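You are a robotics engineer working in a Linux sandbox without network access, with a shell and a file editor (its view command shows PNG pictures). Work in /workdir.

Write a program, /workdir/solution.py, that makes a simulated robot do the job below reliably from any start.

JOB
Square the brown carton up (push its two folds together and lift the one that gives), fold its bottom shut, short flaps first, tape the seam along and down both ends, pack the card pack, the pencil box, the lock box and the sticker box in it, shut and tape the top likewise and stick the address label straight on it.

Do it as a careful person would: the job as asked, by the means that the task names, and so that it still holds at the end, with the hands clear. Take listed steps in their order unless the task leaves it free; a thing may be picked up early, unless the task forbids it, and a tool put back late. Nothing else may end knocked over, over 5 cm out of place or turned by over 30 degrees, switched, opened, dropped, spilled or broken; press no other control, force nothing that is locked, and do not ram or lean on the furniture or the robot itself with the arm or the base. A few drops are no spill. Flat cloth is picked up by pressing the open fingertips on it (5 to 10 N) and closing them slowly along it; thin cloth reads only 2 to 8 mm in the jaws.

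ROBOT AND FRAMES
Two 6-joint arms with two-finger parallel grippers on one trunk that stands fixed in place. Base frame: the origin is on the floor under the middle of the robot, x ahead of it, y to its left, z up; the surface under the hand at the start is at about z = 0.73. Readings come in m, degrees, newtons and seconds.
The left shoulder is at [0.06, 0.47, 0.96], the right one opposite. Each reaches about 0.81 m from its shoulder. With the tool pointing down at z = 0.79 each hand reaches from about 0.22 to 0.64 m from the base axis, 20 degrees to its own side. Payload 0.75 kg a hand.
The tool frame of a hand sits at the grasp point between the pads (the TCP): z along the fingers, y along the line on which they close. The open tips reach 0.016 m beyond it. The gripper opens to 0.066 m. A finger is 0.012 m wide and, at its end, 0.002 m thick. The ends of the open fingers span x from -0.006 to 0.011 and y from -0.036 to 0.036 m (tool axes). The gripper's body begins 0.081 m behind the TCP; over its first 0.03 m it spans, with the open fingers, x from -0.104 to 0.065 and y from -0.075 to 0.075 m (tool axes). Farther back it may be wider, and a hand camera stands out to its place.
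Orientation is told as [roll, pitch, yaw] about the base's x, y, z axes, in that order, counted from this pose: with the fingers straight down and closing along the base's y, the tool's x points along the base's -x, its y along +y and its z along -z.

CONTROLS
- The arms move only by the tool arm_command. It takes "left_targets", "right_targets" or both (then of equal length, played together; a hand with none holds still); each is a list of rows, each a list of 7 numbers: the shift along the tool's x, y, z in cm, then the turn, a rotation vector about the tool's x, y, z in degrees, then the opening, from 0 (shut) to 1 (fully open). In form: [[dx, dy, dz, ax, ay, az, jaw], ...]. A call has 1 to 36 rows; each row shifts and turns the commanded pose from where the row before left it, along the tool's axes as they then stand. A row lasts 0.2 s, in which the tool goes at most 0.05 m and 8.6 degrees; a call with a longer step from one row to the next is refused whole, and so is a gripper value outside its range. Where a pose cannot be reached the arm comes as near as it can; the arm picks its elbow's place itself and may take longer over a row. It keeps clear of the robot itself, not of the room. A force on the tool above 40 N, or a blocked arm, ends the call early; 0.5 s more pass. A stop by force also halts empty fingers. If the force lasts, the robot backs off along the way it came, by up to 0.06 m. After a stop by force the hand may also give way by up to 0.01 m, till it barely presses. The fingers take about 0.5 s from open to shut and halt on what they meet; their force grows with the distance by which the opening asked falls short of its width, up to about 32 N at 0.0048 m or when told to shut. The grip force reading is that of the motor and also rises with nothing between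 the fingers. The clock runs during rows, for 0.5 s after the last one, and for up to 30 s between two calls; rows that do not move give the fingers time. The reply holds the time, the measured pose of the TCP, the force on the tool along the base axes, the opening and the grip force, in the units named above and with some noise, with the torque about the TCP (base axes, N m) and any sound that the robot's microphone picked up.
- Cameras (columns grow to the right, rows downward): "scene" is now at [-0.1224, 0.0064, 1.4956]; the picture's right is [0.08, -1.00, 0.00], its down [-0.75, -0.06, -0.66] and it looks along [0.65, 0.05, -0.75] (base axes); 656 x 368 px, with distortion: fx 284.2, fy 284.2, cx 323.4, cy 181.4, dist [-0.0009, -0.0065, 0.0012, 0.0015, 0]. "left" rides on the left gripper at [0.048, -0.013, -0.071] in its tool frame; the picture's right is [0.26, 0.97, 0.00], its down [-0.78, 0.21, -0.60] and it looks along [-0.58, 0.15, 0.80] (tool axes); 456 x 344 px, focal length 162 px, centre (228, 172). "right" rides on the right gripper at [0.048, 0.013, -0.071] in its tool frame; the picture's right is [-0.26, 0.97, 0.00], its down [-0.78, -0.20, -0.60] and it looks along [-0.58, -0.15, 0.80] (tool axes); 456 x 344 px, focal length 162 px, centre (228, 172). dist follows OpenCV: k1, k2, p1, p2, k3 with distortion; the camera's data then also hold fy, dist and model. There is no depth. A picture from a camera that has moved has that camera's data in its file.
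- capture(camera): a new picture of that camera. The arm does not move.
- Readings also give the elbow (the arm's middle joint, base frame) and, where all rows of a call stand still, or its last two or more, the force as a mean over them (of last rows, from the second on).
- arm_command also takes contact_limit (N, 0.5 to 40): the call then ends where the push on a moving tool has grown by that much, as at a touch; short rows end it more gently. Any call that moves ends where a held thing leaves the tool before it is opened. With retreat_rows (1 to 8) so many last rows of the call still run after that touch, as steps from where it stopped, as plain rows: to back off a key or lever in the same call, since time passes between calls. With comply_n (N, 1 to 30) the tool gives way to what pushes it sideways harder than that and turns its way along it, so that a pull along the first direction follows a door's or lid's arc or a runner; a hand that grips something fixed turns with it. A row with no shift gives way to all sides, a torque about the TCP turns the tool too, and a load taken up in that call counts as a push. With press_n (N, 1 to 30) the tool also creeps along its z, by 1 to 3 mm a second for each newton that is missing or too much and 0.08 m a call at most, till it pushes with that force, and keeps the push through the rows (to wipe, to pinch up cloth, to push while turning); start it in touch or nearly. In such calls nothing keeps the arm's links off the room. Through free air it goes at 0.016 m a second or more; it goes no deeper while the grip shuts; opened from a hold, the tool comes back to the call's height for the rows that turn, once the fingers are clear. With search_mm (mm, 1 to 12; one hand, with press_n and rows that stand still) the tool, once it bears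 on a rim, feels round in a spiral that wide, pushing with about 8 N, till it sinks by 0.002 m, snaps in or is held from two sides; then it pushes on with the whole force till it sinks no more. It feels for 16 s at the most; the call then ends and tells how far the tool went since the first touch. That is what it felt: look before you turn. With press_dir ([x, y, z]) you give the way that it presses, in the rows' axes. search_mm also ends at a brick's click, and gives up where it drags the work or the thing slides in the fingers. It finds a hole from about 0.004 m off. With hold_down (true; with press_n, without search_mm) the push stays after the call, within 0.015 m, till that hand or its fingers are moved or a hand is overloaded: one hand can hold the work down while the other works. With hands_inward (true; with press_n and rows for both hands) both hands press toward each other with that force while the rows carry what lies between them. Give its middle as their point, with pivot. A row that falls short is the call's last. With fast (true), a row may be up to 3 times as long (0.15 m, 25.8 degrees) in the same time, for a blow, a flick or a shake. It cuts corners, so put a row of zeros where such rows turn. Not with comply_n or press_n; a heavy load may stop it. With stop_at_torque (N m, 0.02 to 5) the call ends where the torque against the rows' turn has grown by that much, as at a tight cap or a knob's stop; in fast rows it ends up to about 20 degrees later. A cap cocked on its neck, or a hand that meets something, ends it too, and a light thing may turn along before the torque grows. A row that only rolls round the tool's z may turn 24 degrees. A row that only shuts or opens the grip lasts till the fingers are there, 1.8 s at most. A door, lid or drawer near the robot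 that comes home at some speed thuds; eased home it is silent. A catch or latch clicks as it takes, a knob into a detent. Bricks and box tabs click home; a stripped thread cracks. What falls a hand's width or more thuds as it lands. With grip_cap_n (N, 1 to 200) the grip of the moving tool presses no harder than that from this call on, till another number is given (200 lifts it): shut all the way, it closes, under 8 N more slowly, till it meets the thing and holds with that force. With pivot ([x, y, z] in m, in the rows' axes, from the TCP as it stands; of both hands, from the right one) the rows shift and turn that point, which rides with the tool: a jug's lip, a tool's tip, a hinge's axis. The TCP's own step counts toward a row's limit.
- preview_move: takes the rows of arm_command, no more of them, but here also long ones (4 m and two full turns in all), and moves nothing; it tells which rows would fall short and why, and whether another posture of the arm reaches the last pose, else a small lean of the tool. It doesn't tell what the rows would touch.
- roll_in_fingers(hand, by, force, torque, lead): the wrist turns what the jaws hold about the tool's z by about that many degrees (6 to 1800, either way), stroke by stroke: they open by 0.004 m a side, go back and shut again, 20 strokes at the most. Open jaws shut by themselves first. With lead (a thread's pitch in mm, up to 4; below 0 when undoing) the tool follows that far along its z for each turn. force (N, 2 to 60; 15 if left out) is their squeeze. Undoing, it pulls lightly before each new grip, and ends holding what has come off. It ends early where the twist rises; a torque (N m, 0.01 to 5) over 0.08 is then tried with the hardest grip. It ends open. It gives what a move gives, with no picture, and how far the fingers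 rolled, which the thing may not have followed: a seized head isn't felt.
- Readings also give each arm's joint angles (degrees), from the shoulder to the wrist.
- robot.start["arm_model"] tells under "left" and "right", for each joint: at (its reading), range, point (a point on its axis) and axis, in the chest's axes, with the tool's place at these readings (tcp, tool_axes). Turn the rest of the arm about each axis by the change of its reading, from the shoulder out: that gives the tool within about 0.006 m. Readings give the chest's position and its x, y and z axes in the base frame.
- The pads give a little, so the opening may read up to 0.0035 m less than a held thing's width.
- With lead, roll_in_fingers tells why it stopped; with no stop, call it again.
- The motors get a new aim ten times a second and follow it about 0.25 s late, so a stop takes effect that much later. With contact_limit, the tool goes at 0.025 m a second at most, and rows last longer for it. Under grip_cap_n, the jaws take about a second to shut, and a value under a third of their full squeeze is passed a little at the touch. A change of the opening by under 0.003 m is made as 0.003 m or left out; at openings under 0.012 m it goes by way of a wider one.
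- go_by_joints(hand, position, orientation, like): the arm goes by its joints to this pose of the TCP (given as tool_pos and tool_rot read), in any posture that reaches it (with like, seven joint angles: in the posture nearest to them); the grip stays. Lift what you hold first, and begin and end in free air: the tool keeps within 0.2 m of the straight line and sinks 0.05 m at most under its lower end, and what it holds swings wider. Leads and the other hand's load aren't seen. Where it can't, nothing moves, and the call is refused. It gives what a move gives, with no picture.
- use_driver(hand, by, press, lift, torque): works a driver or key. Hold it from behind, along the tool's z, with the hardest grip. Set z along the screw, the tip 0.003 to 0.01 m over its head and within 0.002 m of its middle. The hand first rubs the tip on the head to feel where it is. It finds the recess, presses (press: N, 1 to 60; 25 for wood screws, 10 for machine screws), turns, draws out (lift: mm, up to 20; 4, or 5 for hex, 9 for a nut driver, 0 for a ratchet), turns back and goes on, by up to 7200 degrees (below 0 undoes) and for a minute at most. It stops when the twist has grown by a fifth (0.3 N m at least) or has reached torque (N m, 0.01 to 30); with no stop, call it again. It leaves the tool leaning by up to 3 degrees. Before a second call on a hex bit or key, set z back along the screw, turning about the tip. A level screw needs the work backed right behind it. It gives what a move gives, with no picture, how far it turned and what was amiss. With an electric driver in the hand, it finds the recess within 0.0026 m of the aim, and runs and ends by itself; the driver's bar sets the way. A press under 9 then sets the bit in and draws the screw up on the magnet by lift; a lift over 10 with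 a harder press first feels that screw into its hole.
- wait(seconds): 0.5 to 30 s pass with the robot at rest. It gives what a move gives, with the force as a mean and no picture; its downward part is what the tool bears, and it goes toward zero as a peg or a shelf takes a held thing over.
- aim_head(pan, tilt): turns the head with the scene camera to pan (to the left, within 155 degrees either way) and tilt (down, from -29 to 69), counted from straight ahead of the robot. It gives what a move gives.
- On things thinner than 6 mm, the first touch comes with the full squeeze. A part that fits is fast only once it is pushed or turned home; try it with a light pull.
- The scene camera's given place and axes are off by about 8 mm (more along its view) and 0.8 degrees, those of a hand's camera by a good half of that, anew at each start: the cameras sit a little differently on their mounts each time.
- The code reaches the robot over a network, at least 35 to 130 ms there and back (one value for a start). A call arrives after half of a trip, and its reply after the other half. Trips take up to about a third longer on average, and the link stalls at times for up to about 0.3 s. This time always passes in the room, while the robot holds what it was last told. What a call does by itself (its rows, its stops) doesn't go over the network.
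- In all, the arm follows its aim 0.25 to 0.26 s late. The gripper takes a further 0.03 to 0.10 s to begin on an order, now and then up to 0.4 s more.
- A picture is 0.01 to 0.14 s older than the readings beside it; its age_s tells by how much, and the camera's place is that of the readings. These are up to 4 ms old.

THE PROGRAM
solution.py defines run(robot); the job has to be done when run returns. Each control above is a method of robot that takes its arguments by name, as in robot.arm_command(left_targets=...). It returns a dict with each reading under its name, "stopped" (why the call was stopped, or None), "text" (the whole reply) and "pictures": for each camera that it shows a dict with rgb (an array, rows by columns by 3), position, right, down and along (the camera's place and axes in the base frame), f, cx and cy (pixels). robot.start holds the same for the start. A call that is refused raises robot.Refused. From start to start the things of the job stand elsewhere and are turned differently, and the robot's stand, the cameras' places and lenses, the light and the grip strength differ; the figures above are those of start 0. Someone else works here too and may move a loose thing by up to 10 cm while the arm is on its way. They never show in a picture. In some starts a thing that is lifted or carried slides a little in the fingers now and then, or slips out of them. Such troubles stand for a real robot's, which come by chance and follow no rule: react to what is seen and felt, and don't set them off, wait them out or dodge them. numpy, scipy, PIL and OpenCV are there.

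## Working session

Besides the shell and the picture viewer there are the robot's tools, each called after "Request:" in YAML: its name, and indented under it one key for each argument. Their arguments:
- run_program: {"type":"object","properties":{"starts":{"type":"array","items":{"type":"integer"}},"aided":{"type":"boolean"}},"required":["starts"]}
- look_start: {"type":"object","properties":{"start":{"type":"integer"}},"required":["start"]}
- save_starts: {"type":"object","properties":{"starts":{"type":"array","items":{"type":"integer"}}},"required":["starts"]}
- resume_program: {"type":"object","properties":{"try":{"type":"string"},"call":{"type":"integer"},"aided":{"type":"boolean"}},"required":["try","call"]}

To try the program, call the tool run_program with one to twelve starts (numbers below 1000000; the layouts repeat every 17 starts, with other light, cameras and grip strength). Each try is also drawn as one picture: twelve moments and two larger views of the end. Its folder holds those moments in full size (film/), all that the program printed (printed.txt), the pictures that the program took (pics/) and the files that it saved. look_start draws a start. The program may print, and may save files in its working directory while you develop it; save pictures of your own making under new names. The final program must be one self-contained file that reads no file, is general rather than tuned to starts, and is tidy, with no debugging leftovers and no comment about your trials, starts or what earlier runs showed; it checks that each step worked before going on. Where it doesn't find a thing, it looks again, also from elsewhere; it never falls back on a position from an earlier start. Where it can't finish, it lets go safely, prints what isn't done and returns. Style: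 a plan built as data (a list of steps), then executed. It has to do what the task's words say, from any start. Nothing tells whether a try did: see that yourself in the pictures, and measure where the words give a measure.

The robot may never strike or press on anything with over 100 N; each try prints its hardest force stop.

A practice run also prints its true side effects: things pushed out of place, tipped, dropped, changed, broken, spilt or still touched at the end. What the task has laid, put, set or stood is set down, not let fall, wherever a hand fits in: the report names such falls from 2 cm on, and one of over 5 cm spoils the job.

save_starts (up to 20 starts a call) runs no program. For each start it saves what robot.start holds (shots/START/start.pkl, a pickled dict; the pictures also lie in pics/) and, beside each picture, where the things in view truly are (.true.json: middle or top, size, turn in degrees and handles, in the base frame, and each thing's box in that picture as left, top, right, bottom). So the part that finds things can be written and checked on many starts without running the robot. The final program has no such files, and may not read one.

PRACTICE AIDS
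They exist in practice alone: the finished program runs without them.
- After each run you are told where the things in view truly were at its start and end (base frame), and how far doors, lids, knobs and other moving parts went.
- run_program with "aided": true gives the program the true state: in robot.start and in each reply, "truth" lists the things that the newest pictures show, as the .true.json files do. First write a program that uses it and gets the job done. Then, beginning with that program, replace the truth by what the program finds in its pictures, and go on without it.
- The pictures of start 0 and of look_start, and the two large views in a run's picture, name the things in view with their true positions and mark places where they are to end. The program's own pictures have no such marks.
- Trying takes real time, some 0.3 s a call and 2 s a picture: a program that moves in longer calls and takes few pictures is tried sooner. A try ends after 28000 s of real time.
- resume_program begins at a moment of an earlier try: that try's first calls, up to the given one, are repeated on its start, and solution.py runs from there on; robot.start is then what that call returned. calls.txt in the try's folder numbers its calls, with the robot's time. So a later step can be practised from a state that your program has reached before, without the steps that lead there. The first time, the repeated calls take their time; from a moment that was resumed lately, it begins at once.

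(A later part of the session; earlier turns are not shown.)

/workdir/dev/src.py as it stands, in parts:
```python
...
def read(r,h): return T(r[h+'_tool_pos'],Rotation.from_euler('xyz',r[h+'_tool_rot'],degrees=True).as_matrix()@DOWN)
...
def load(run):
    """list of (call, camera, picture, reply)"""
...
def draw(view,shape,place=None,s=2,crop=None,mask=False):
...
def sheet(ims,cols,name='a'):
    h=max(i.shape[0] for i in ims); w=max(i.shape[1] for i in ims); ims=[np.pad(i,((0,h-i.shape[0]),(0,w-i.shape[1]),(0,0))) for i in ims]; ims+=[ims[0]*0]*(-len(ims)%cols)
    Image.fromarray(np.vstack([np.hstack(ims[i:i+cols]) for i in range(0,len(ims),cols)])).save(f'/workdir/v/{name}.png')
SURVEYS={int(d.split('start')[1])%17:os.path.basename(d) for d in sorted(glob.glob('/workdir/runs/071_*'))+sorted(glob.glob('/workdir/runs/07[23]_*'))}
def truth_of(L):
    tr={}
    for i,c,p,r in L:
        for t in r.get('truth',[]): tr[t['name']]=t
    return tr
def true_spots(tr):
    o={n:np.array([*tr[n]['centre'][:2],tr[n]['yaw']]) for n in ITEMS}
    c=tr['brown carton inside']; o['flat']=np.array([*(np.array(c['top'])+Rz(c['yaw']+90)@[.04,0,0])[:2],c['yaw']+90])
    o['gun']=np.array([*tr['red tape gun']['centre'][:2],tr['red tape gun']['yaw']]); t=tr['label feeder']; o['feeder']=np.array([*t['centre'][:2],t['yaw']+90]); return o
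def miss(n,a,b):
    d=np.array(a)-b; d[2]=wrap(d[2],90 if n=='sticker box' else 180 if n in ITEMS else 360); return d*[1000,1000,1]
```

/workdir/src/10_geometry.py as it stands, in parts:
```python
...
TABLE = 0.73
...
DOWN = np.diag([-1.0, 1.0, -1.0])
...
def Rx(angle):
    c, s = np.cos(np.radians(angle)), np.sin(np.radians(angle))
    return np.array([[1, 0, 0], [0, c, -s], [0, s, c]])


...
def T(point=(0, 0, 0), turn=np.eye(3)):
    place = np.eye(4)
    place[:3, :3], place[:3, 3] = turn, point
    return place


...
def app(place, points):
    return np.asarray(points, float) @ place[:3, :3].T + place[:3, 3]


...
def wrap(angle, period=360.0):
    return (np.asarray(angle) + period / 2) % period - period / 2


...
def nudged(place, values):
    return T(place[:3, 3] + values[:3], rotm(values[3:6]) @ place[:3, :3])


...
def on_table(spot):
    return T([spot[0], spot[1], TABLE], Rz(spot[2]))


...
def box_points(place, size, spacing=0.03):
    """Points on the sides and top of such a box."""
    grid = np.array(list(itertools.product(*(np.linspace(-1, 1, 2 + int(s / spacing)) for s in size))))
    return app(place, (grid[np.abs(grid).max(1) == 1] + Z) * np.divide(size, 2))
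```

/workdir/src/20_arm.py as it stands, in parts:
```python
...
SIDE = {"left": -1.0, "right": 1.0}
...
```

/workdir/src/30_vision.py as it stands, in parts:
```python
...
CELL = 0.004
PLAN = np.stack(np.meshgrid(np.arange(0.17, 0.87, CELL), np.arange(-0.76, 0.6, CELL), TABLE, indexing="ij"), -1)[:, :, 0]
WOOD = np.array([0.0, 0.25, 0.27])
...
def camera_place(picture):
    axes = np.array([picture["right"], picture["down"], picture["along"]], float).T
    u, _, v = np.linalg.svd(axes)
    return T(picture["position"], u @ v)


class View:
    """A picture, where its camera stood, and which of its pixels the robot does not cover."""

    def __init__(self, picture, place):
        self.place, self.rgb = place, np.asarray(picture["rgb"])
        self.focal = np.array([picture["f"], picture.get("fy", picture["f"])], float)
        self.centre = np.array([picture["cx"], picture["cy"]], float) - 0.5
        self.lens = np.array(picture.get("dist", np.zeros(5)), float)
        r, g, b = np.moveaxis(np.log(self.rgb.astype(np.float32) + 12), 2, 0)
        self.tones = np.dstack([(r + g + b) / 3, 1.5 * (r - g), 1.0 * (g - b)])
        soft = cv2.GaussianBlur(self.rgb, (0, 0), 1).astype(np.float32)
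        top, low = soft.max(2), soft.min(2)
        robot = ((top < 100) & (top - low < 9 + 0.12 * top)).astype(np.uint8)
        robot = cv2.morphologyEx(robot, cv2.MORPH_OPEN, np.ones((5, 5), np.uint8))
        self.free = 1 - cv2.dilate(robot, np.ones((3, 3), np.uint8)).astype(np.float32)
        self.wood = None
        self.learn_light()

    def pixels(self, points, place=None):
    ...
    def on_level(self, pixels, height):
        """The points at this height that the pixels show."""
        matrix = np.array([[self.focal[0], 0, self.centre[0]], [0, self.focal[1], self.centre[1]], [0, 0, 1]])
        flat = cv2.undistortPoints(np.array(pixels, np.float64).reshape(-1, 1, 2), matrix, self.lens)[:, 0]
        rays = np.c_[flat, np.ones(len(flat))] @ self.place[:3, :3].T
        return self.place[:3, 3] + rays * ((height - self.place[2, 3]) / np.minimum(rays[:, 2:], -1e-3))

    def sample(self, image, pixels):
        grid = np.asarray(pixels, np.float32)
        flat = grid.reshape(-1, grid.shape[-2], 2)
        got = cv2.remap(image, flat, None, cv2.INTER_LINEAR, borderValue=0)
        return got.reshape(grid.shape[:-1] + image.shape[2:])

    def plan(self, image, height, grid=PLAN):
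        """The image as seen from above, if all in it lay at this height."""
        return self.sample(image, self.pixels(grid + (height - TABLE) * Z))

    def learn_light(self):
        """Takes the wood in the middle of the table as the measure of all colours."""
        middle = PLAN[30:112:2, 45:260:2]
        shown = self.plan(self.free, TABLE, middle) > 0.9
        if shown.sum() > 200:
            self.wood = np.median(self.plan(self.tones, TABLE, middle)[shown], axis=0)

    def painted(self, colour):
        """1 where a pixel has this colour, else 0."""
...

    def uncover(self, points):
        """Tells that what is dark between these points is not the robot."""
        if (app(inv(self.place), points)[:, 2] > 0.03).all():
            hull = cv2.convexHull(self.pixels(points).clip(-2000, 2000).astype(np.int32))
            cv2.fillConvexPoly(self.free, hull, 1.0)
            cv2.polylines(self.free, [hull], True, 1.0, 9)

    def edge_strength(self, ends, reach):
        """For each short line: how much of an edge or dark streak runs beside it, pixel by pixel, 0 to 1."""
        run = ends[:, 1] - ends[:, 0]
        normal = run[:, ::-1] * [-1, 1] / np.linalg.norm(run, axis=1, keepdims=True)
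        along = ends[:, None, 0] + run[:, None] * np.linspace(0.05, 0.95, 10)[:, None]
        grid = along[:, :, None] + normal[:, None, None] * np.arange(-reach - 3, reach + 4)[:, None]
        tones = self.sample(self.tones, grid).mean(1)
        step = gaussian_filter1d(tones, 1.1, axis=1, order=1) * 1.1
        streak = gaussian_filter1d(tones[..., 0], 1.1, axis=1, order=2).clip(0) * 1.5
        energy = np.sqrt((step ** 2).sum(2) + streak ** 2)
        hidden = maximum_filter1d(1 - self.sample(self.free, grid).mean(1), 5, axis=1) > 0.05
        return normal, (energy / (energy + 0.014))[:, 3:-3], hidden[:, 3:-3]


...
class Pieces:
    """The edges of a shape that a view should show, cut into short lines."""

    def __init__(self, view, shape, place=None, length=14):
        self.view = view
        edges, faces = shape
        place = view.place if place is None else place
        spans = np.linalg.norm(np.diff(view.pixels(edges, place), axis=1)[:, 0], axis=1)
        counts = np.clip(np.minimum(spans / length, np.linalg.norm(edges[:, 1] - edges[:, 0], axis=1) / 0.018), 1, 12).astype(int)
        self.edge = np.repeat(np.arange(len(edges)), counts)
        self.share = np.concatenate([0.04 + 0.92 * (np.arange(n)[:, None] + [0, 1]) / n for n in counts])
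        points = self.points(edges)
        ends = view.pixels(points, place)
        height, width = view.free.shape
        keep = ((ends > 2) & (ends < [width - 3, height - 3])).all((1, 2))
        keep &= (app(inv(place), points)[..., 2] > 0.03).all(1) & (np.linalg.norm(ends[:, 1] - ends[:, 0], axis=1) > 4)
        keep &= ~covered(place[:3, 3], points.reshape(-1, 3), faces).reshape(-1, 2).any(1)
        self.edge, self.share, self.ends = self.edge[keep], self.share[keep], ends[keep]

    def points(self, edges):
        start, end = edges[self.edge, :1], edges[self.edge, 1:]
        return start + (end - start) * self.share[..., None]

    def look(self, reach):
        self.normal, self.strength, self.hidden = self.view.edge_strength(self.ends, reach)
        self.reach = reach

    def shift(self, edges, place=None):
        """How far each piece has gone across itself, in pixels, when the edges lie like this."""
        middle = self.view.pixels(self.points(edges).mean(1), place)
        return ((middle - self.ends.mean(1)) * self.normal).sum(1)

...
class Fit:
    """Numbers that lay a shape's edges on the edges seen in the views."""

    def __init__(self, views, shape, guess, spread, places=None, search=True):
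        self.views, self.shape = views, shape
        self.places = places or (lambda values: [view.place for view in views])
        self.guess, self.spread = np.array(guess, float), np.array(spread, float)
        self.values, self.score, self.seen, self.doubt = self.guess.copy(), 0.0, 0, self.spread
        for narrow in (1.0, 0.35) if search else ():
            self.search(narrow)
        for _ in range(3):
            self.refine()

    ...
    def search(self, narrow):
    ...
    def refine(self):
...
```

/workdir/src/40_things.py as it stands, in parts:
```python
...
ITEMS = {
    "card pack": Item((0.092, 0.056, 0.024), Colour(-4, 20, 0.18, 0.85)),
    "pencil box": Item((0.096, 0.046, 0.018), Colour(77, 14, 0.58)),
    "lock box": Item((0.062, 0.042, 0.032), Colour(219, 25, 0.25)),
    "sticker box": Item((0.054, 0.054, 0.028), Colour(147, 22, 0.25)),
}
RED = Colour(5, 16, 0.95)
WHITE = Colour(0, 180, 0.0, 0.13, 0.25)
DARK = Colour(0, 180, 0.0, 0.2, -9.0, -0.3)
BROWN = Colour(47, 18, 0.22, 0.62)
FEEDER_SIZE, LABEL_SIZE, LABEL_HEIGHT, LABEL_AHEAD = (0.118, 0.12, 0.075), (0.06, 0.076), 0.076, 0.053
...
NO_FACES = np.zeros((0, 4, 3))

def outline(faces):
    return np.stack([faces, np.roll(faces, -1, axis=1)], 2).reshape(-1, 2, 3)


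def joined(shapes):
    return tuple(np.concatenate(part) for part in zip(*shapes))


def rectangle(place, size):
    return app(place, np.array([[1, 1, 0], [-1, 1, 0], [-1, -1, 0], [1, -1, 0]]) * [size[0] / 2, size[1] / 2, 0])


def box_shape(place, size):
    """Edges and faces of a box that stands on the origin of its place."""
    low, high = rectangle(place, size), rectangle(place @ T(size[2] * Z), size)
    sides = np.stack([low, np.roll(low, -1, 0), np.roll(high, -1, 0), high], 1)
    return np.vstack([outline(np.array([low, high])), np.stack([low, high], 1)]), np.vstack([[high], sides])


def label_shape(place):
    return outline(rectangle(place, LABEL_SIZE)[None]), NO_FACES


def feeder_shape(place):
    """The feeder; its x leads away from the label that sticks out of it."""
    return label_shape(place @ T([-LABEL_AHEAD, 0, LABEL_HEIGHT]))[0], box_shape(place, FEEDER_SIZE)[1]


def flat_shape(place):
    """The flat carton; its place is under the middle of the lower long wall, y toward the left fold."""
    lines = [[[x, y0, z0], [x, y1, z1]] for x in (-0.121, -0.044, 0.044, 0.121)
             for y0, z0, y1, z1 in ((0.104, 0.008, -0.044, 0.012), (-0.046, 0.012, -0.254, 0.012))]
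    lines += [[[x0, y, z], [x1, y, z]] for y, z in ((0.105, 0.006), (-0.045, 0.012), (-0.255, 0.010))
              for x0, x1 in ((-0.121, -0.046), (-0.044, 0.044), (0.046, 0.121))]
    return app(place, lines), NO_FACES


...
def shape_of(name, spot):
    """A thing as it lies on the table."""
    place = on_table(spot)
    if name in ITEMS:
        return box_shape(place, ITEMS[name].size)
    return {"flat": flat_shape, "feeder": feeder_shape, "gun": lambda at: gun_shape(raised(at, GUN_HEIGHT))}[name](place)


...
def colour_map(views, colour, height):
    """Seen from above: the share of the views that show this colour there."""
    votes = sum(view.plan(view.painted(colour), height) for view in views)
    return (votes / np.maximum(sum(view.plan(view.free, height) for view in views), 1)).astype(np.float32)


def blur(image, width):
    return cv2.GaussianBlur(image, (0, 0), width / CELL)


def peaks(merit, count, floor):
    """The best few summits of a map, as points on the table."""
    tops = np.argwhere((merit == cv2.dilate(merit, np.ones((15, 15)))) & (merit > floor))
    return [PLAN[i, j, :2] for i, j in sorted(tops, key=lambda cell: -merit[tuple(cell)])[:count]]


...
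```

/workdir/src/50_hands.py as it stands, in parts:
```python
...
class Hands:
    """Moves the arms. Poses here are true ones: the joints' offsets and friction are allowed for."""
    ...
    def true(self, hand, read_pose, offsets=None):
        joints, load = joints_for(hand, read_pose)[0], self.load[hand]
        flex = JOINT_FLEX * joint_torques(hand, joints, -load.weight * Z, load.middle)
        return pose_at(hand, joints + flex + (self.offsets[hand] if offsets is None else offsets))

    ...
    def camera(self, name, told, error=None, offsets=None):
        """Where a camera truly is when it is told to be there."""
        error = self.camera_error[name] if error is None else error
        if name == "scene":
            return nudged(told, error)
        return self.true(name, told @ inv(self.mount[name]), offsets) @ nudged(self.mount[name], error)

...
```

View /workdir/v/a.png

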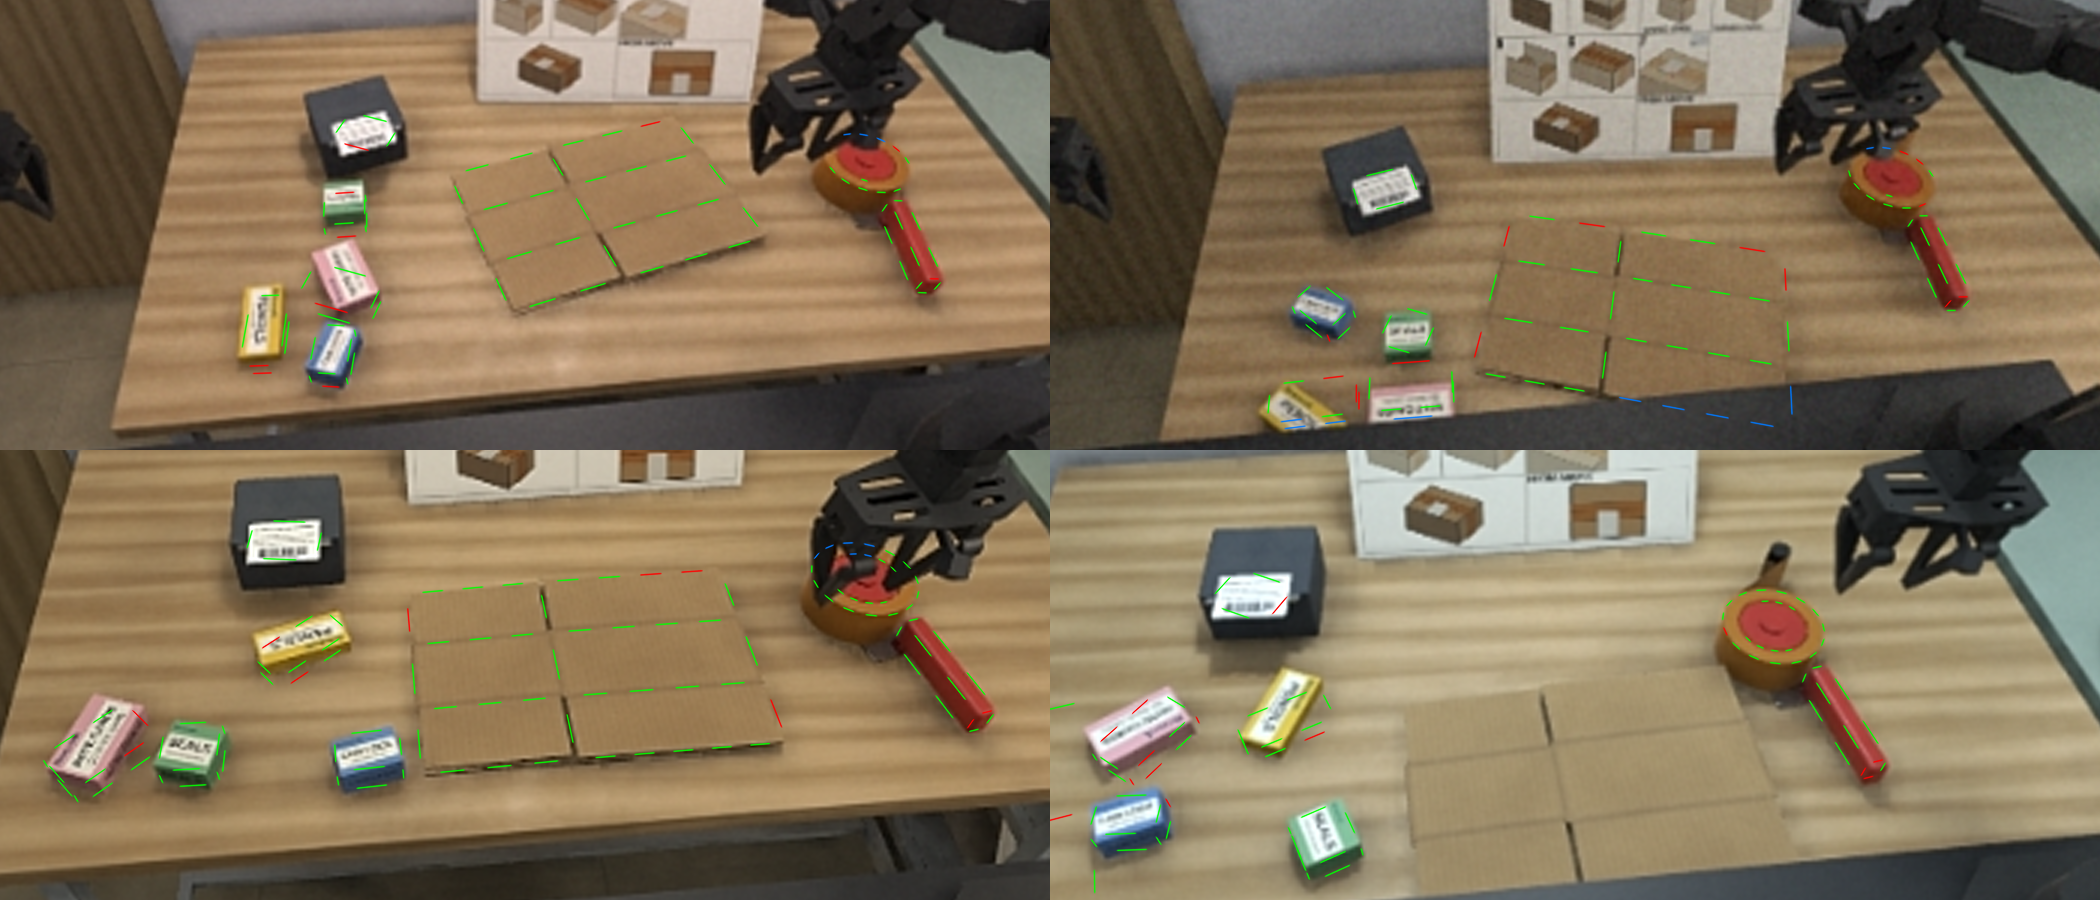

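```bash
cd /workdir && python3 - <<'E'
s=open('src/40_things.py').read()
i=s.index("def peaks(")
s=s[:i]+'''def summits(merit, count):
    """The cells of the best few summits of a map."""
    tops = np.argwhere(merit == cv2.dilate(merit, np.ones((15, 15))))
    return [tuple(cell) for cell in tops[np.argsort(-merit[tuple(tops.T)])[:count]]]


def square_grid(half, spacing):
    steps = np.arange(-round(half / spacing), round(half / spacing) + 1) * spacing
    return np.stack(np.meshgrid(steps, steps, 0, indexing="ij"), -1)[:, :, 0]


def matched(merit_on, width):
    """Spots in the order of their merit; merit_on gives it for a turned grid of points."""
    found = []
    for turn in np.arange(-width, width + 1, 5.0):
        points = app(on_table([0.45, -0.15, turn]), square_grid(0.66, CELL))
        merit = merit_on(points) * (np.abs(points[..., :2] - [0.45, -0.15]) < [0.27, 0.58]).all(-1)
        found += [(merit[cell], [*points[cell][:2], turn]) for cell in summits(merit, 3)]
    return [spot for _, spot in sorted(found, key=lambda pair: -pair[0])]


def pattern(lines=(), boxes=()):
    """A small map round its middle, of lines and of weighted rectangles."""
    image = np.zeros((141, 141), np.float32)
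    cell = lambda point: (round(point[1] / CELL) + 70, round(point[0] / CELL) + 70)
    for start, end in lines:
        cv2.line(image, cell(start), cell(end), 1.0)
    for start, end, weight in boxes:
        cv2.rectangle(image, cell(start), cell(end), weight, -1)
    return image


def flat_guesses(views):
    lines = flat_shape(T())[0]
    lengthwise = np.abs(lines[:, 1, 1] - lines[:, 0, 1]) > 0.01
    strangers = [view.free * (1 - view.painted(BROWN)) for view in views]

    def merit_on(points):
        merit = 0
        for view, strange in zip(views, strangers):
            tones, free, strange = (view.plan(image, TABLE + 0.01, points) for image in (view.tones, view.free, strange))
            for axis, chosen in enumerate((lengthwise, ~lengthwise)):
                smooth = gaussian_filter1d(tones, 3, axis=1 - axis)
                step = (gaussian_filter1d(smooth, 0.9, axis=axis, order=1) ** 2).sum(2)
                energy = np.sqrt(step + (1.5 * gaussian_filter1d(smooth[..., 0], 0.9, axis=axis, order=2).clip(0)) ** 2)
                edges = cv2.erode(free, np.ones((7, 7))) * energy / (energy + 0.014)
                edges = maximum_filter1d(edges - gaussian_filter1d(edges, 5, axis=axis), 3, axis=axis)
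                merit += cv2.filter2D(edges, -1, pattern(lines[chosen]), borderType=0)
            merit -= cv2.filter2D(strange, -1, pattern(boxes=[((-0.12, -0.25), (0.12, 0.1), 0.1)]), borderType=0)
        return merit

    return matched(merit_on, 75)[:8]


def gun_guesses(views):
    red = pattern(boxes=[((-0.17, -0.05), (-0.02, 0.02), -0.5), ((-0.153, -0.03), (-0.028, -0.004), 2.0), ((0.0, -0.026), (0.066, 0.04), 1.0)])
    maps = [view.painted(RED) for view in views]
    return matched(lambda points: cv2.filter2D(sum(view.plan(image, TABLE + 0.046, points) for view, image in zip(views, maps)), -1, red), 90)[:2]


def silhouette(views, masks, point, size, turns):
    """The spot near the point at which a box covers most of the masks, and how well it is filled."""
    grid, best = square_grid(0.15, 0.002) + [*point, TABLE], (-np.inf, None)
    maps = [view.plan(mask, TABLE, grid) for view, mask in zip(views, masks)]
    for turn in turns:
        merit, area = 0, 0
        for view, seen in zip(views, maps):
            shadow = view.on_level(view.pixels(box_points(on_table([*point, turn]), size, 1)), TABLE)
            hull = cv2.convexHull(((shadow[:, 1::-1] - point[::-1]) / 0.002 + 75).clip(0, 150).round().astype(np.int32))
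            stencil = cv2.fillConvexPoly(np.zeros((151, 151), np.float32), hull, 1.0)
            merit += cv2.filter2D(seen, -1, stencil, borderType=0)[55:96, 55:96]
            area += (stencil * (seen != 0)).sum()
        cell = np.unravel_index(merit.argmax(), merit.shape)
        best = max(best, (merit[cell] / max(area, 0.3 * stencil.sum()), [*grid[55:96, 55:96][cell][:2], turn], merit[cell]), key=lambda found: found[-1] or 0)
    return np.array(best[1]), best[0]


def find_feeder(views):
    level = TABLE + LABEL_HEIGHT
    white, dark = (sum(view.plan(view.painted(colour), level) for view in views) / len(views) for colour in (WHITE, DARK))
    merit = blur(white, 0.02) * np.roll(blur(dark, 0.025), -16, axis=0) * (1 - 2.5 * blur(white, 0.07)).clip(0)
    masks = [2 * np.maximum(view.foreign(), 1 - view.free) - 1 for view in views]
    spot, filled = silhouette(views, masks, PLAN[summits(merit, 1)[0]][:2] + [LABEL_AHEAD - 0.005, 0], FEEDER_SIZE, range(-44, 45, 4))
    return spot if filled > 0.5 else None


def find_item(views, name):
    size, colour = ITEMS[name]
    share = colour_map(views, colour, TABLE + size[2] * 0.7)
    merit = blur(share, 0.028) - 1.5 * blur(share, 0.08)
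    if merit.max() < 0.02:
        return None
    others = lambda view: sum(view.painted(item.colour) for other, item in ITEMS.items() if other != name)
    masks = [view.free * (2 * view.foreign() * (1 - others(view)) - 1) for view in views]
    spot, filled = silhouette(views, masks, PLAN[summits(merit, 1)[0]][:2], size, range(0, 180, 5))
    return spot if filled > 0.4 else None


def spot_fit(views, name, guess, spread=(0.008, 0.008, 4)):
    if name == "feeder":
        for view in views:
            view.uncover(box_points(on_table(guess), FEEDER_SIZE, 1))
    return Fit(views, lambda spot: shape_of(name, spot), guess, spread)


def find(views, name):
    """The spot of a thing wherever these views show it, or None."""
    if name in ITEMS:
        return find_item(views, name)
    if name == "feeder":
        return find_feeder(views)
    fits = [spot_fit(views, name, guess) for guess in {"flat": flat_guesses, "gun": gun_guesses}[name](views)]
    best = max(fits, key=lambda fit: fit.score ** 2 * fit.seen)
    return best.values if best.score > 0.5 and best.seen > 12 else None


'''
s=s.replace("best = square_grid(0.15, 0.002) + [*point, TABLE], (-np.inf, None)","best = square_grid(0.15, 0.002) + [*point, TABLE], (0, None, -np.inf)").replace("key=lambda found: found[-1] or 0","key=lambda found: found[-1]")
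open('src/40_things.py','w').write(s)
s=open('src/30_vision.py').read()
s=s.replace('''    def uncover(self''','''    def foreign(self):
        """From 0 where a pixel is tinted like wood or card, lit or shaded, to 1 where it is not."""
        if self.wood is None:
            return np.zeros_like(self.free)
        return np.clip(np.linalg.norm((self.tones - self.wood)[..., 1:], axis=2) / 0.1 - 1.1, 0, 1)

    def uncover(self''')
open('src/30_vision.py','w').write(s)
E
cat > /tmp/a.py <<'E'
exec(open('/workdir/dev/src.py').read())
ims=[]
for n in range(17):
    L=load(SURVEYS[n]); tr=true_spots(truth_of(L)); p=[x[2] for x in L if x[1]=='scene'][1]; v=View(p,camera_place(p)); o=[]; S=[]; t=time.time()
    for name in tr:
        f=find([v],name)
        if f is None: o.append(name[:4]+' NONE'); continue
        o.append(f"{name[:4]} {','.join(f'{x:.0f}' for x in miss(name,f,tr[name]))}"); S.append(shape_of(name,f))
    print(n,' | '.join(o),f'{time.time()-t:.1f}s')
E
python3 /tmp/a.py
```

```text
0 card 15,5,-1 | penc 10,3,-1 | lock 15,3,3 | stic 11,1,0 | flat 9,-4,-0 | gun 11,-12,-0 | feed 19,2,-3 3.0s
1 card -2,-9,0 | penc -4,-8,-1 | lock -3,-8,-8 | stic 1,-10,-2 | flat -3,-14,-1 | gun -1,-20,0 | feed 5,-9,-3 2.9s
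2 card 0,12,-3 | penc -2,11,-1 | lock 0,11,-3 | stic -2,12,-6 | flat -7,16,-1 | gun -12,25,-1 | feed -2,9,2 2.8s
3 card 2,-3,0 | penc 2,-9,0 | lock 1,-7,-1 | stic 2,-4,-5 | flat 0,0,-1 | gun -2,8,1 | feed 2,-3,-2 2.8s
4 card -12,-10,-2 | penc -15,-12,2 | lock -13,-12,-2 | stic -14,-13,3 | flat -17,-14,-0 | gun -13,-16,1 | feed -13,-16,0 2.9s
5 card -6,0,-1 | penc -8,1,1 | lock -4,1,-1 | stic -6,-2,-4 | flat -11,3,-0 | gun -9,11,-0 | feed -3,0,-4 2.8s
6 card 11,11,0 | penc 13,7,-2 | lock 12,10,0 | stic 10,6,-3 | flat 11,7,-1 | gun 13,7,-1 | feed 19,14,-2 2.9s
7 card 6,13,2 | penc 6,15,-1 | lock 3,8,-3 | stic 2,10,2 | flat 7,16,1 | gun 19,24,1 | feed 11,16,0 2.9s
8 card 14,-7,1 | penc 13,-4,0 | lock 11,-3,2 | stic 14,-5,3 | flat 6,-4,-0 | gun 6,-1,-1 | feed 21,-8,0 2.9s
9 card -14,-14,-2 | penc -12,-12,0 | lock -16,-16,2 | stic -9,-17,-3 | flat -15,-7,0 | gun -16,5,0 | feed -16,-17,7 3.0s
10 card -18,-4,-2 | penc -24,-6,-2 | lock -21,-4,-2 | stic -19,0,-3 | flat -17,-3,1 | gun -6,1,2 | feed -19,0,3 2.9s
11 card 24,13,-1 | penc 21,8,4 | lock 18,11,0 | stic 16,6,4 | flat 16,-0,0 | gun 21,-3,-0 | feed 28,7,-1 3.1s
12 card 4,-3,-3 | penc 3,-9,-3 | lock 7,-8,-2 | stic 2,-8,-3 | flat -4,-2,-1 | gun -11,9,-1 | feed -7,-14,4 3.2s
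13 card -17,1,-3 | penc -19,-1,-2 | lock -17,-2,-4 | stic -21,-5,1 | flat -20,5,-0 | gun -24,19,-0 | feed -20,2,-4 3.1s
14 card 20,5,-3 | penc 20,2,1 | lock 26,3,7 | stic 29,4,2 | flat 12,2,-1 | gun 4,7,-4 | feed 31,-2,0 3.1s
15 card -11,-1,-3 | penc -11,-6,-2 | lock -16,-3,4 | stic -11,-9,-2 | flat -20,2,-1 | gun -21,16,-1 | feed -21,-8,0 3.1s
16 card 17,-5,1 | penc 17,-7,2 | lock 17,-4,6 | stic 18,-4,-1 | flat 16,-2,0 | gun 21,0,-1 | feed 22,-7,2 3.0s
```

```bash
cd /workdir && cat > src/55_survey.py <<'E'
# ---------------------------------------------------------------- tuning the arms and cameras to the things

SURVEY = {
    "left": [[24, 35, 78, 44, 73, -144], [65, 3, 101, -18, 59, -38], [51, 0, 144, 159, 20, -13],
             [40, 46, 41, 23, 99, 10], [13, 30, 98, 66, 69, 91], [64, 1, 114, -19, 29, 163]],
    "right": [[35, 44, 52, 12, 91, -117], [16, 25, 99, 45, 69, -59], [40, -3, 148, 131, 19, -16],
              [67, -2, 112, -30, 58, -57], [55, 6, 103, -6, 54, 58], [6, 30, 94, 53, 77, 104]],
}
OFFSET_SPREAD = [1.0, 1.4, 1.4, 3.0, 2.5, 3.0]
MOUNT_SPREAD = [0.0025] * 3 + [0.35] * 3
SCENE_SPREAD = [0.006] * 3 + [0.8] * 3


def tune(hands, views, spots):
    """Finds the joints' offsets, the cameras' errors and the things' true spots that explain all views at once."""
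    names, cameras = list(spots), ["scene", *SIDE]
    all_of = lambda places: joined([shape_of(name, spot) for name, spot in zip(names, places)])
    rough = np.array([spots[name] for name in names])
    offsets, shifts = {}, []
    for hand in SIDE:
        own = [view for view in views if view.name == hand]
        moved = lambda shift: rough + shift + np.radians(shift[2]) * (rough - rough.mean(0)) @ np.array([[0, 1, 0], [-1, 0, 0], [0, 0, 0]])
        fits = [Fit(own, lambda values: all_of(moved(values[6:])), [0] * 6 + start, OFFSET_SPREAD + [0.012, 0.012, 0.8],
                    lambda values: [hands.camera(hand, view.told, np.zeros(6), values[:6]) for view in own])
                for start in ([0, 0, 0], [0.012, 0, 0], [-0.012, 0, 0])]
        best = max(fits, key=lambda fit: fit.score)
        offsets[hand] = best.values[:6]
        shifts.append(moved(best.values[6:]))
    placed = np.mean(shifts, axis=0)
    scene = [view for view in views if view.name == "scene"]
    error = Fit(scene, lambda values: all_of(placed), np.zeros(6), SCENE_SPREAD, lambda values: [nudged(view.told, values) for view in scene]).values

    def places(values):
        errors, turns = dict(zip(cameras, values[:18].reshape(3, 6))), dict(zip(SIDE, values[18:30].reshape(2, 6)))
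        return [hands.camera(view.name, view.told, errors[view.name], turns.get(view.name)) for view in views]

    spread = SCENE_SPREAD + MOUNT_SPREAD * 2 + OFFSET_SPREAD * 2 + [0.02, 0.02, 10] * len(names)
    fit = Fit(views, lambda values: all_of(values[30:].reshape(-1, 3)), np.r_[np.zeros(30), placed.ravel()], spread, places,
              start=np.r_[error, np.zeros(12), offsets["left"], offsets["right"], placed.ravel()], rounds=5)
    return fit


E
python3 - <<'E'
s=open('/workdir/src/30_vision.py').read()
s=s.replace("places=None, search=True):","places=None, start=None, rounds=3):")
s=s.replace("""        self.values, self.score, self.seen, self.doubt = self.guess.copy(), 0.0, 0, self.spread
        for narrow in (1.0, 0.35) if search else ():
            self.search(narrow)
        for _ in range(3):""","""        self.values, self.score, self.seen, self.doubt = self.guess if start is None else start, 0.0, 0, self.spread
        for narrow in (1.0, 0.35) if start is None else ():
            self.search(narrow)
        for _ in range(rounds):""")
open('/workdir/src/30_vision.py','w').write(s)
E
cat > dev/t_tune.py <<'E'
exec(open('/workdir/dev/src.py').read())
def one(n):
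    L=load(SURVEYS[n]); tr=true_spots(truth_of(L))
    class R: start=pickle.load(open('/workdir/runs/'+SURVEYS[n]+'/log.pkl','rb'))[0][2]
    H=Hands(R); V=[]
    for i,c,p,r in [x for x in L if x[0]>0][:13]:
        v=View(p,camera_place(p)); v.name,v.told=c,v.place; V.append(v)
    t=time.time(); spots={k:find(V[:1],k) for k in tr}
    for v in V: v.uncover(box_points(on_table(spots['feeder']),FEEDER_SIZE,1))
    f=tune(H,V,spots); t=time.time()-t
    out=f"{n} {f.score:.2f}/{f.seen} {t:.0f}s "+' | '.join(f"{k[:4]} {','.join(f'{x:.0f}' for x in miss(k,s,tr[k]))}" for k,s in zip(spots,f.values[30:].reshape(-1,3)))
    g=Fit(V,f.shape,np.r_[np.zeros(30),np.ravel(list(tr.values()))],np.r_[f.spread[:30],[.0003,.0003,.4]*7],f.places,start=np.r_[f.values[:30],np.ravel([s-miss(k,s,tr[k])/[1000,1000,1] for k,s in zip(spots,f.values[30:].reshape(-1,3))])],rounds=0)
    g.guess[30:]=g.values[30:]
    for _ in range(5): g.refine()
    d=[]
    for k,h in enumerate(SIDE):
        for M in(T([.38,0,.8],DOWN),T([.38,0,.92],Rx(45*SIDE[h])@DOWN),T([.4,-.25*SIDE[h],.76],DOWN)):
            d.append((app(H.true(h,M,f.values[18+6*k:24+6*k]),.016*Z)-app(H.true(h,M,g.values[18+6*k:24+6*k]),.016*Z))*1000)
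    pickle.dump((f.values,g.values),open(f'/tmp/cal{n}.pkl','wb'))
    if len(sys.argv)>1: sheet([draw(v,f.shape(f.values),p,s=1) for v,p in zip(V[1:],f.places(f.values)[1:])],4)
    return out+f' || {g.score:.2f} tips {np.abs(d).max(0).round(1)}'
if __name__=='__main__':
    import multiprocessing as mp
    cv2.setNumThreads(1)
    for o in mp.Pool(2).imap(one,[int(a) for a in sys.argv[1:]] or [n for n in range(17) if n not in (12,16)]): print(o)
E
OMP_NUM_THREADS=1 python3 dev/t_tune.py
```

```text
0 0.70/1161 7s card -0,7,-4 | penc -4,4,-1 | lock 2,9,-0 | stic -2,2,-1 | flat -2,2,0 | gun -0,-8,0 | feed 4,1,-2 || 0.74 tips [2.2 1.8 2.3]
1 0.67/1023 6s card -3,-1,0 | penc -3,3,-3 | lock -3,-0,1 | stic -2,-1,0 | flat -2,-3,-1 | gun -2,-6,0 | feed -2,-2,1 || 0.69 tips [2.6 2.2 1.1]
2 0.66/1096 6s card 6,-0,-0 | penc 1,2,-0 | lock 3,3,-0 | stic 1,4,-0 | flat -0,2,-1 | gun -5,7,1 | feed 4,1,-0 || 0.75 tips [2.5 3.2 5.5]
3 0.57/1161 7s card 3,-4,2 | penc -1,-14,4 | lock -3,-4,1 | stic 1,-4,-14 | flat 1,2,1 | gun 9,9,3 | feed 2,6,1 || 0.65 tips [1.5 2.  2.3]
4 0.75/1159 7s card 6,1,1 | penc 7,1,-0 | lock 7,1,0 | stic 8,2,-2 | flat 6,-1,-0 | gun 11,-1,1 | feed 7,-1,-0 || 0.71 tips [6.2 2.7 3.2]
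5 0.60/1128 7s card 11,-4,-2 | penc 8,-4,1 | lock 13,4,-2 | stic 11,0,-9 | flat 4,-5,-1 | gun 2,-3,0 | feed 21,-5,2 || 0.66 tips [4.9 4.  9.1]
6 0.70/988 6s card -3,5,1 | penc 2,4,-5 | lock -2,6,0 | stic -1,3,-2 | flat 3,4,-1 | gun 9,3,0 | feed 7,5,-7 || 0.74 tips [1.9 2.3 0.8]
7 0.65/1090 6s card 5,3,7 | penc 7,2,-0 | lock -1,0,1 | stic 1,5,9 | flat 5,3,-0 | gun 9,8,0 | feed 7,1,-1 || 0.66 tips [3.4 2.2 3.6]
8 0.74/1073 7s card 4,-1,4 | penc 9,2,0 | lock 5,0,0 | stic 6,3,0 | flat 5,-2,-1 | gun 7,-2,-1 | feed 18,-0,0 || 0.74 tips [5.2 2.1 2.1]
9 0.73/1191 7s card 1,3,0 | penc -0,3,0 | lock -1,-2,2 | stic 3,-3,-2 | flat 1,2,0 | gun 1,9,1 | feed -3,-13,0 || 0.74 tips [0.9 1.7 1. ]
10 0.74/1138 7s card 4,-1,1 | penc -2,-1,-0 | lock 3,-1,0 | stic 4,1,-1 | flat 4,-2,1 | gun 12,3,1 | feed -1,6,7 || 0.72 tips [4.2 2.1 1.8]
11 0.72/1202 7s card 9,9,1 | penc 4,4,1 | lock 3,5,-1 | stic 3,4,-0 | flat 4,4,-0 | gun 6,4,0 | feed 12,6,2 || 0.73 tips [3.6 3.6 3.4]
13 0.75/1141 7s card -0,-1,-0 | penc 1,-3,-1 | lock 1,-6,2 | stic 3,-3,-1 | flat -3,-2,-0 | gun -2,-0,-0 | feed 1,-4,-1 || 0.75 tips [0.8 1.8 0.9]
14 0.75/1055 7s card 2,-1,-1 | penc 1,-4,-2 | lock 3,-2,0 | stic 4,-2,-3 | flat 0,-4,-1 | gun -0,-5,-1 | feed 9,-3,1 || 0.74 tips [1.  1.8 0.7]
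15 0.60/1143 7s card 2,-7,-0 | penc 0,-4,0 | lock -3,-0,8 | stic -2,-6,0 | flat -5,-1,0 | gun 2,4,1 | feed -5,-12,-0 || 0.74 tips [4.9 5.1 2.5]
```

```bash
cd /workdir && OMP_NUM_THREADS=1 python3 dev/t_tune.py 5
```

```text
5 0.60/1128 7s card 11,-4,-2 | penc 8,-4,1 | lock 13,4,-2 | stic 11,0,-9 | flat 4,-5,-1 | gun 2,-3,0 | feed 21,-5,2 || 0.66 tips [4.9 4.  9.1]
```

View /workdir/v/a.png

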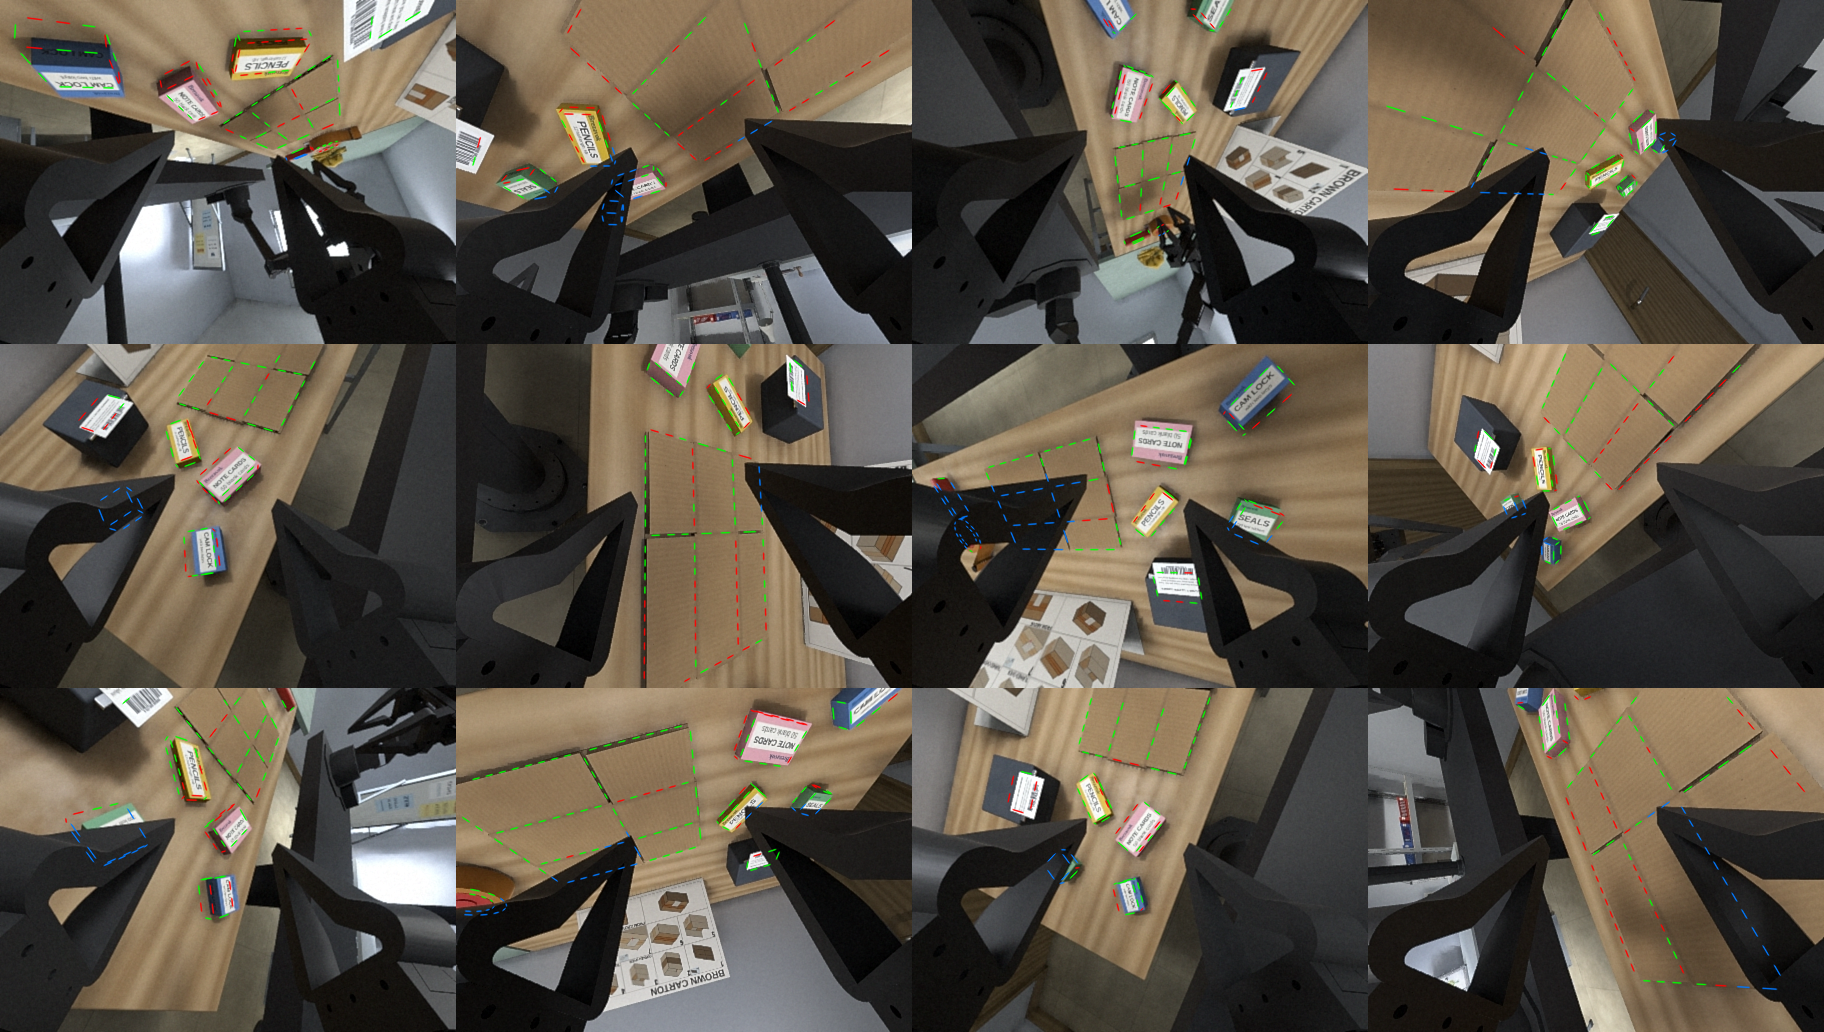

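```bash
cd /workdir && python3 - <<'E'
s=open('src/30_vision.py').read()
s=s.replace('''        self.wood = None
        self.learn_light()
''','''        self.wood = self.wood_tones()
        self.body = np.clip(np.linalg.norm((self.tones - self.wood)[..., 1:], axis=2) / 0.1 - 1.1, 0, 1)
''')
i=s.index("    def learn_light"); j=s.index("    def uncover")
s=s[:i]+'''    def wood_tones(self):
        """The wood in the middle of the table is the measure of all colours."""
        middle = PLAN[30:112:2, 45:260:2]
        shown = self.plan(self.free, TABLE, middle) > 0.9
        tones = self.plan(self.tones, TABLE, middle)[shown] if shown.sum() > 200 else self.tones[self.free > 0]
        return np.median(tones, axis=0) if len(tones) else np.zeros(3, np.float32)

    def painted(self, colour):
        """1 where a pixel has this colour, else 0."""
        light, red, yellow = np.moveaxis(cv2.GaussianBlur(self.tones, (0, 0), 0.6) - self.wood + WOOD, 2, 0)
        depth, hue = np.hypot(red, yellow), np.degrees(np.arctan2(yellow, red))
        right = (np.abs(wrap(hue - colour.hue)) <= colour.width) & (depth >= colour.palest) & (depth < colour.deepest)
        return (right & (light > colour.darkest) & (light < colour.lightest)).astype(np.float32)

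'''+s[j:]
s=s.replace('''    """A picture, where its camera stood, and which of its pixels the robot does not cover."""''','''    """A picture and where its camera stood; free marks what is not the robot, body what is neither wood nor card."""''')
s=s.replace("def edge_strength(self, ends, reach):","def edge_strength(self, ends, inside, reach):")
s=s.replace('''        hidden = maximum_filter1d''','''        entering = gaussian_filter1d(self.sample(self.body, grid).mean(1), 1.5, axis=1, order=1) * inside[:, None]
        likely = np.where(inside[:, None] == 0, 1, np.clip(entering * 7, 0, 1))
        energy = np.where(inside[:, None] == 0, energy, np.linalg.norm(step * [0.4, 1, 1], axis=2))
        hidden = maximum_filter1d''')
s=s.replace("        return normal, (energy / (energy + 0.014))[:, 3:-3], hidden[:, 3:-3]","        return normal, (likely * energy / (energy + 0.014))[:, 3:-3], hidden[:, 3:-3]")
s=s.replace('''    """The edges of a shape that a view should show, cut into short lines."""''','''    """The edges of a shape that a view should show, cut into short lines.

    An edge is its two ends and two more points. For the edge of a coloured body these lie on its two faces,
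    and it counts only as part of the body's outline; for any other edge they repeat its ends.
    """''')
s=s.replace('''        spans = np.linalg.norm(np.diff(view.pixels(edges, place), axis=1)[:, 0], axis=1)
''','''        spans = np.linalg.norm(np.diff(view.pixels(edges[:, :2], place), axis=1)[:, 0], axis=1)
        rays = edges - place[:3, 3]
        sides = np.sign(np.round((np.cross(rays[:, 0], rays[:, 1])[:, None] * rays[:, 2:]).sum(2), 9))
''')
s=s.replace('''        keep &= (app(inv''','''        keep &= (sides[:, 0] == sides[:, 1])[self.edge]
        keep &= (app(inv''')
s=s.replace('''        self.edge, self.share, self.ends = self.edge[keep], self.share[keep], ends[keep]
''','''        self.edge, self.share, self.ends = self.edge[keep], self.share[keep], ends[keep]
        self.inside = sides[self.edge, 0]
''')
s=s.replace("edges[self.edge, :1], edges[self.edge, 1:]","edges[self.edge, :1], edges[self.edge, 1:2]")
s=s.replace("self.view.edge_strength(self.ends, reach)\n        self.reach = reach","self.view.edge_strength(self.ends, self.inside, reach)")
open('src/30_vision.py','w').write(s)
s=open('src/40_things.py').read()
s=s.replace("view.foreign()","view.body")
s=s.replace('''def outline(faces):
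    return np.stack([faces, np.roll(faces, -1, axis=1)], 2).reshape(-1, 2, 3)
''','''def plain(lines):
    return np.tile(lines, (1, 2, 1))


def outline(faces):
    return plain(np.stack([faces, np.roll(faces, -1, axis=1)], 2).reshape(-1, 2, 3))
''')
s=s.replace('''    sides = np.stack([low, np.roll(low, -1, 0), np.roll(high, -1, 0), high], 1)
    return np.vstack([outline(np.array([low, high])), np.stack([low, high], 1)]), np.vstack([[high], sides])
''','''    after, before = [1, 2, 3, 0], [3, 0, 1, 2]
    edges = [(low, low[after], low[before], high), (high, high[after], high[before], low), (low, high, low[after], low[before])]
    return np.vstack([np.stack(edge, 1) for edge in edges]), np.vstack([[high], np.stack([low, low[after], high[after], high], 1)])
''')
s=s.replace('''    return outline(rectangle(place, LABEL_SIZE)[None]), NO_FACES
''','''    corners = rectangle(place, LABEL_SIZE)
    return np.stack([np.roll(corners, -k, 0) for k in range(4)], 1), NO_FACES
''')
s=s.replace('''    return label_shape(place @ T([-LABEL_AHEAD, 0, LABEL_HEIGHT]))[0], box_shape(place, FEEDER_SIZE)[1]''','''    return np.zeros((0, 4, 3)), box_shape(place, FEEDER_SIZE)[1]''')
s=s.replace("    return app(place, lines), NO_FACES","    return plain(app(place, lines)), NO_FACES")
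s=s.replace("    lines = flat_shape(T())[0]","    lines = flat_shape(T())[0][:, :2]")
s=s.replace('''    if name == "feeder":
        for view in views:
            view.uncover(box_points(on_table(guess), FEEDER_SIZE, 1))
    return Fit''','''    return Fit''')
open('src/40_things.py','w').write(s)
s=open('dev/t_tune.py').read()
s=s.replace("    for v in V: v.uncover(box_points(on_table(spots['feeder']),FEEDER_SIZE,1))\n","")
open('dev/t_tune.py','w').write(s)
E
OMP_NUM_THREADS=1 python3 dev/t_tune.py
```

```text
0 0.72/993 6s card -2,3,-1 | penc -4,1,-0 | lock -2,1,0 | stic -2,0,-0 | flat -1,1,0 | gun 3,-6,1 | feed 6,2,-4 || 0.75 tips [1.  1.  0.6]
1 0.78/797 6s card 0,-3,-0 | penc -0,-2,-1 | lock -0,-2,-0 | stic 1,-4,0 | flat -1,-5,-2 | gun -3,-7,-0 | feed 7,-8,-4 || 0.78 tips [1.1 2.1 2.2]
2 0.78/865 6s card -0,2,0 | penc 0,2,-0 | lock -0,2,-0 | stic -1,2,1 | flat -0,2,0 | gun 2,7,1 | feed -10,-2,3 || 0.78 tips [0.9 1.1 1. ]
3 0.73/927 6s card 0,2,0 | penc 3,-1,6 | lock 1,3,-1 | stic 1,2,0 | flat 1,1,-0 | gun 6,6,3 | feed 5,1,-1 || 0.75 tips [1.3 1.4 2.1]
4 0.77/956 6s card 7,1,0 | penc 8,-0,-0 | lock 7,1,-0 | stic 8,1,0 | flat 6,-1,-0 | gun 12,-3,1 | feed 5,-7,-0 || 0.73 tips [6.5 2.9 3. ]
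5 0.77/898 6s card 2,-1,-0 | penc 3,-2,-1 | lock 3,-1,-0 | stic 4,-2,-1 | flat -0,-2,0 | gun 2,-1,0 | feed 5,-7,-4 || 0.77 tips [3.  1.3 1.3]
6 0.81/771 6s card -3,6,1 | penc -1,6,0 | lock -2,7,1 | stic -2,3,-0 | flat 1,5,-0 | gun 8,5,1 | feed 5,11,-1 || 0.77 tips [2.3 3.1 1.6]
7 0.79/853 6s card 5,-2,-0 | penc 6,-2,-1 | lock 7,-1,-1 | stic 7,-2,-0 | flat 5,-1,-1 | gun 8,2,0 | feed 9,6,-1 || 0.77 tips [5.  2.3 1.6]
8 0.79/878 6s card 6,1,0 | penc 6,-1,0 | lock 4,-1,-1 | stic 5,1,-0 | flat 4,-2,-1 | gun 7,-3,0 | feed 17,-1,0 || 0.77 tips [4.4 2.4 1.3]
9 0.76/974 6s card 0,3,0 | penc -1,4,0 | lock -0,3,-0 | stic -0,4,-1 | flat 0,2,0 | gun 1,9,2 | feed -1,-5,7 || 0.76 tips [0.7 1.6 1.5]
10 0.77/936 6s card 4,-1,1 | penc 4,-1,-1 | lock 4,-1,0 | stic 5,0,-0 | flat 4,-2,1 | gun 12,1,2 | feed 2,5,3 || 0.75 tips [4.6 2.6 2.3]
11 0.78/1032 6s card 0,3,0 | penc -0,2,0 | lock 0,2,0 | stic 0,2,0 | flat -0,2,0 | gun 6,3,1 | feed 13,0,-1 || 0.75 tips [1.5 1.5 1. ]
13 0.82/874 6s card 0,-1,-0 | penc 2,-3,-0 | lock 3,-1,-1 | stic 4,-2,-1 | flat -2,-2,-0 | gun -3,-0,-0 | feed -6,-1,-3 || 0.78 tips [1.8 2.4 1.3]
14 0.78/886 6s card 2,-2,-1 | penc 1,-4,-1 | lock 3,-3,-1 | stic 4,-3,-1 | flat 0,-4,-1 | gun -0,-5,-1 | feed 10,-8,1 || 0.77 tips [1.4 2.2 1.2]
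15 0.77/848 6s card -1,3,0 | penc -2,5,1 | lock -0,5,0 | stic -3,6,0 | flat -2,6,1 | gun 9,12,2 | feed -13,-6,1 || 0.76 tips [2.6 3.4 3.1]
```

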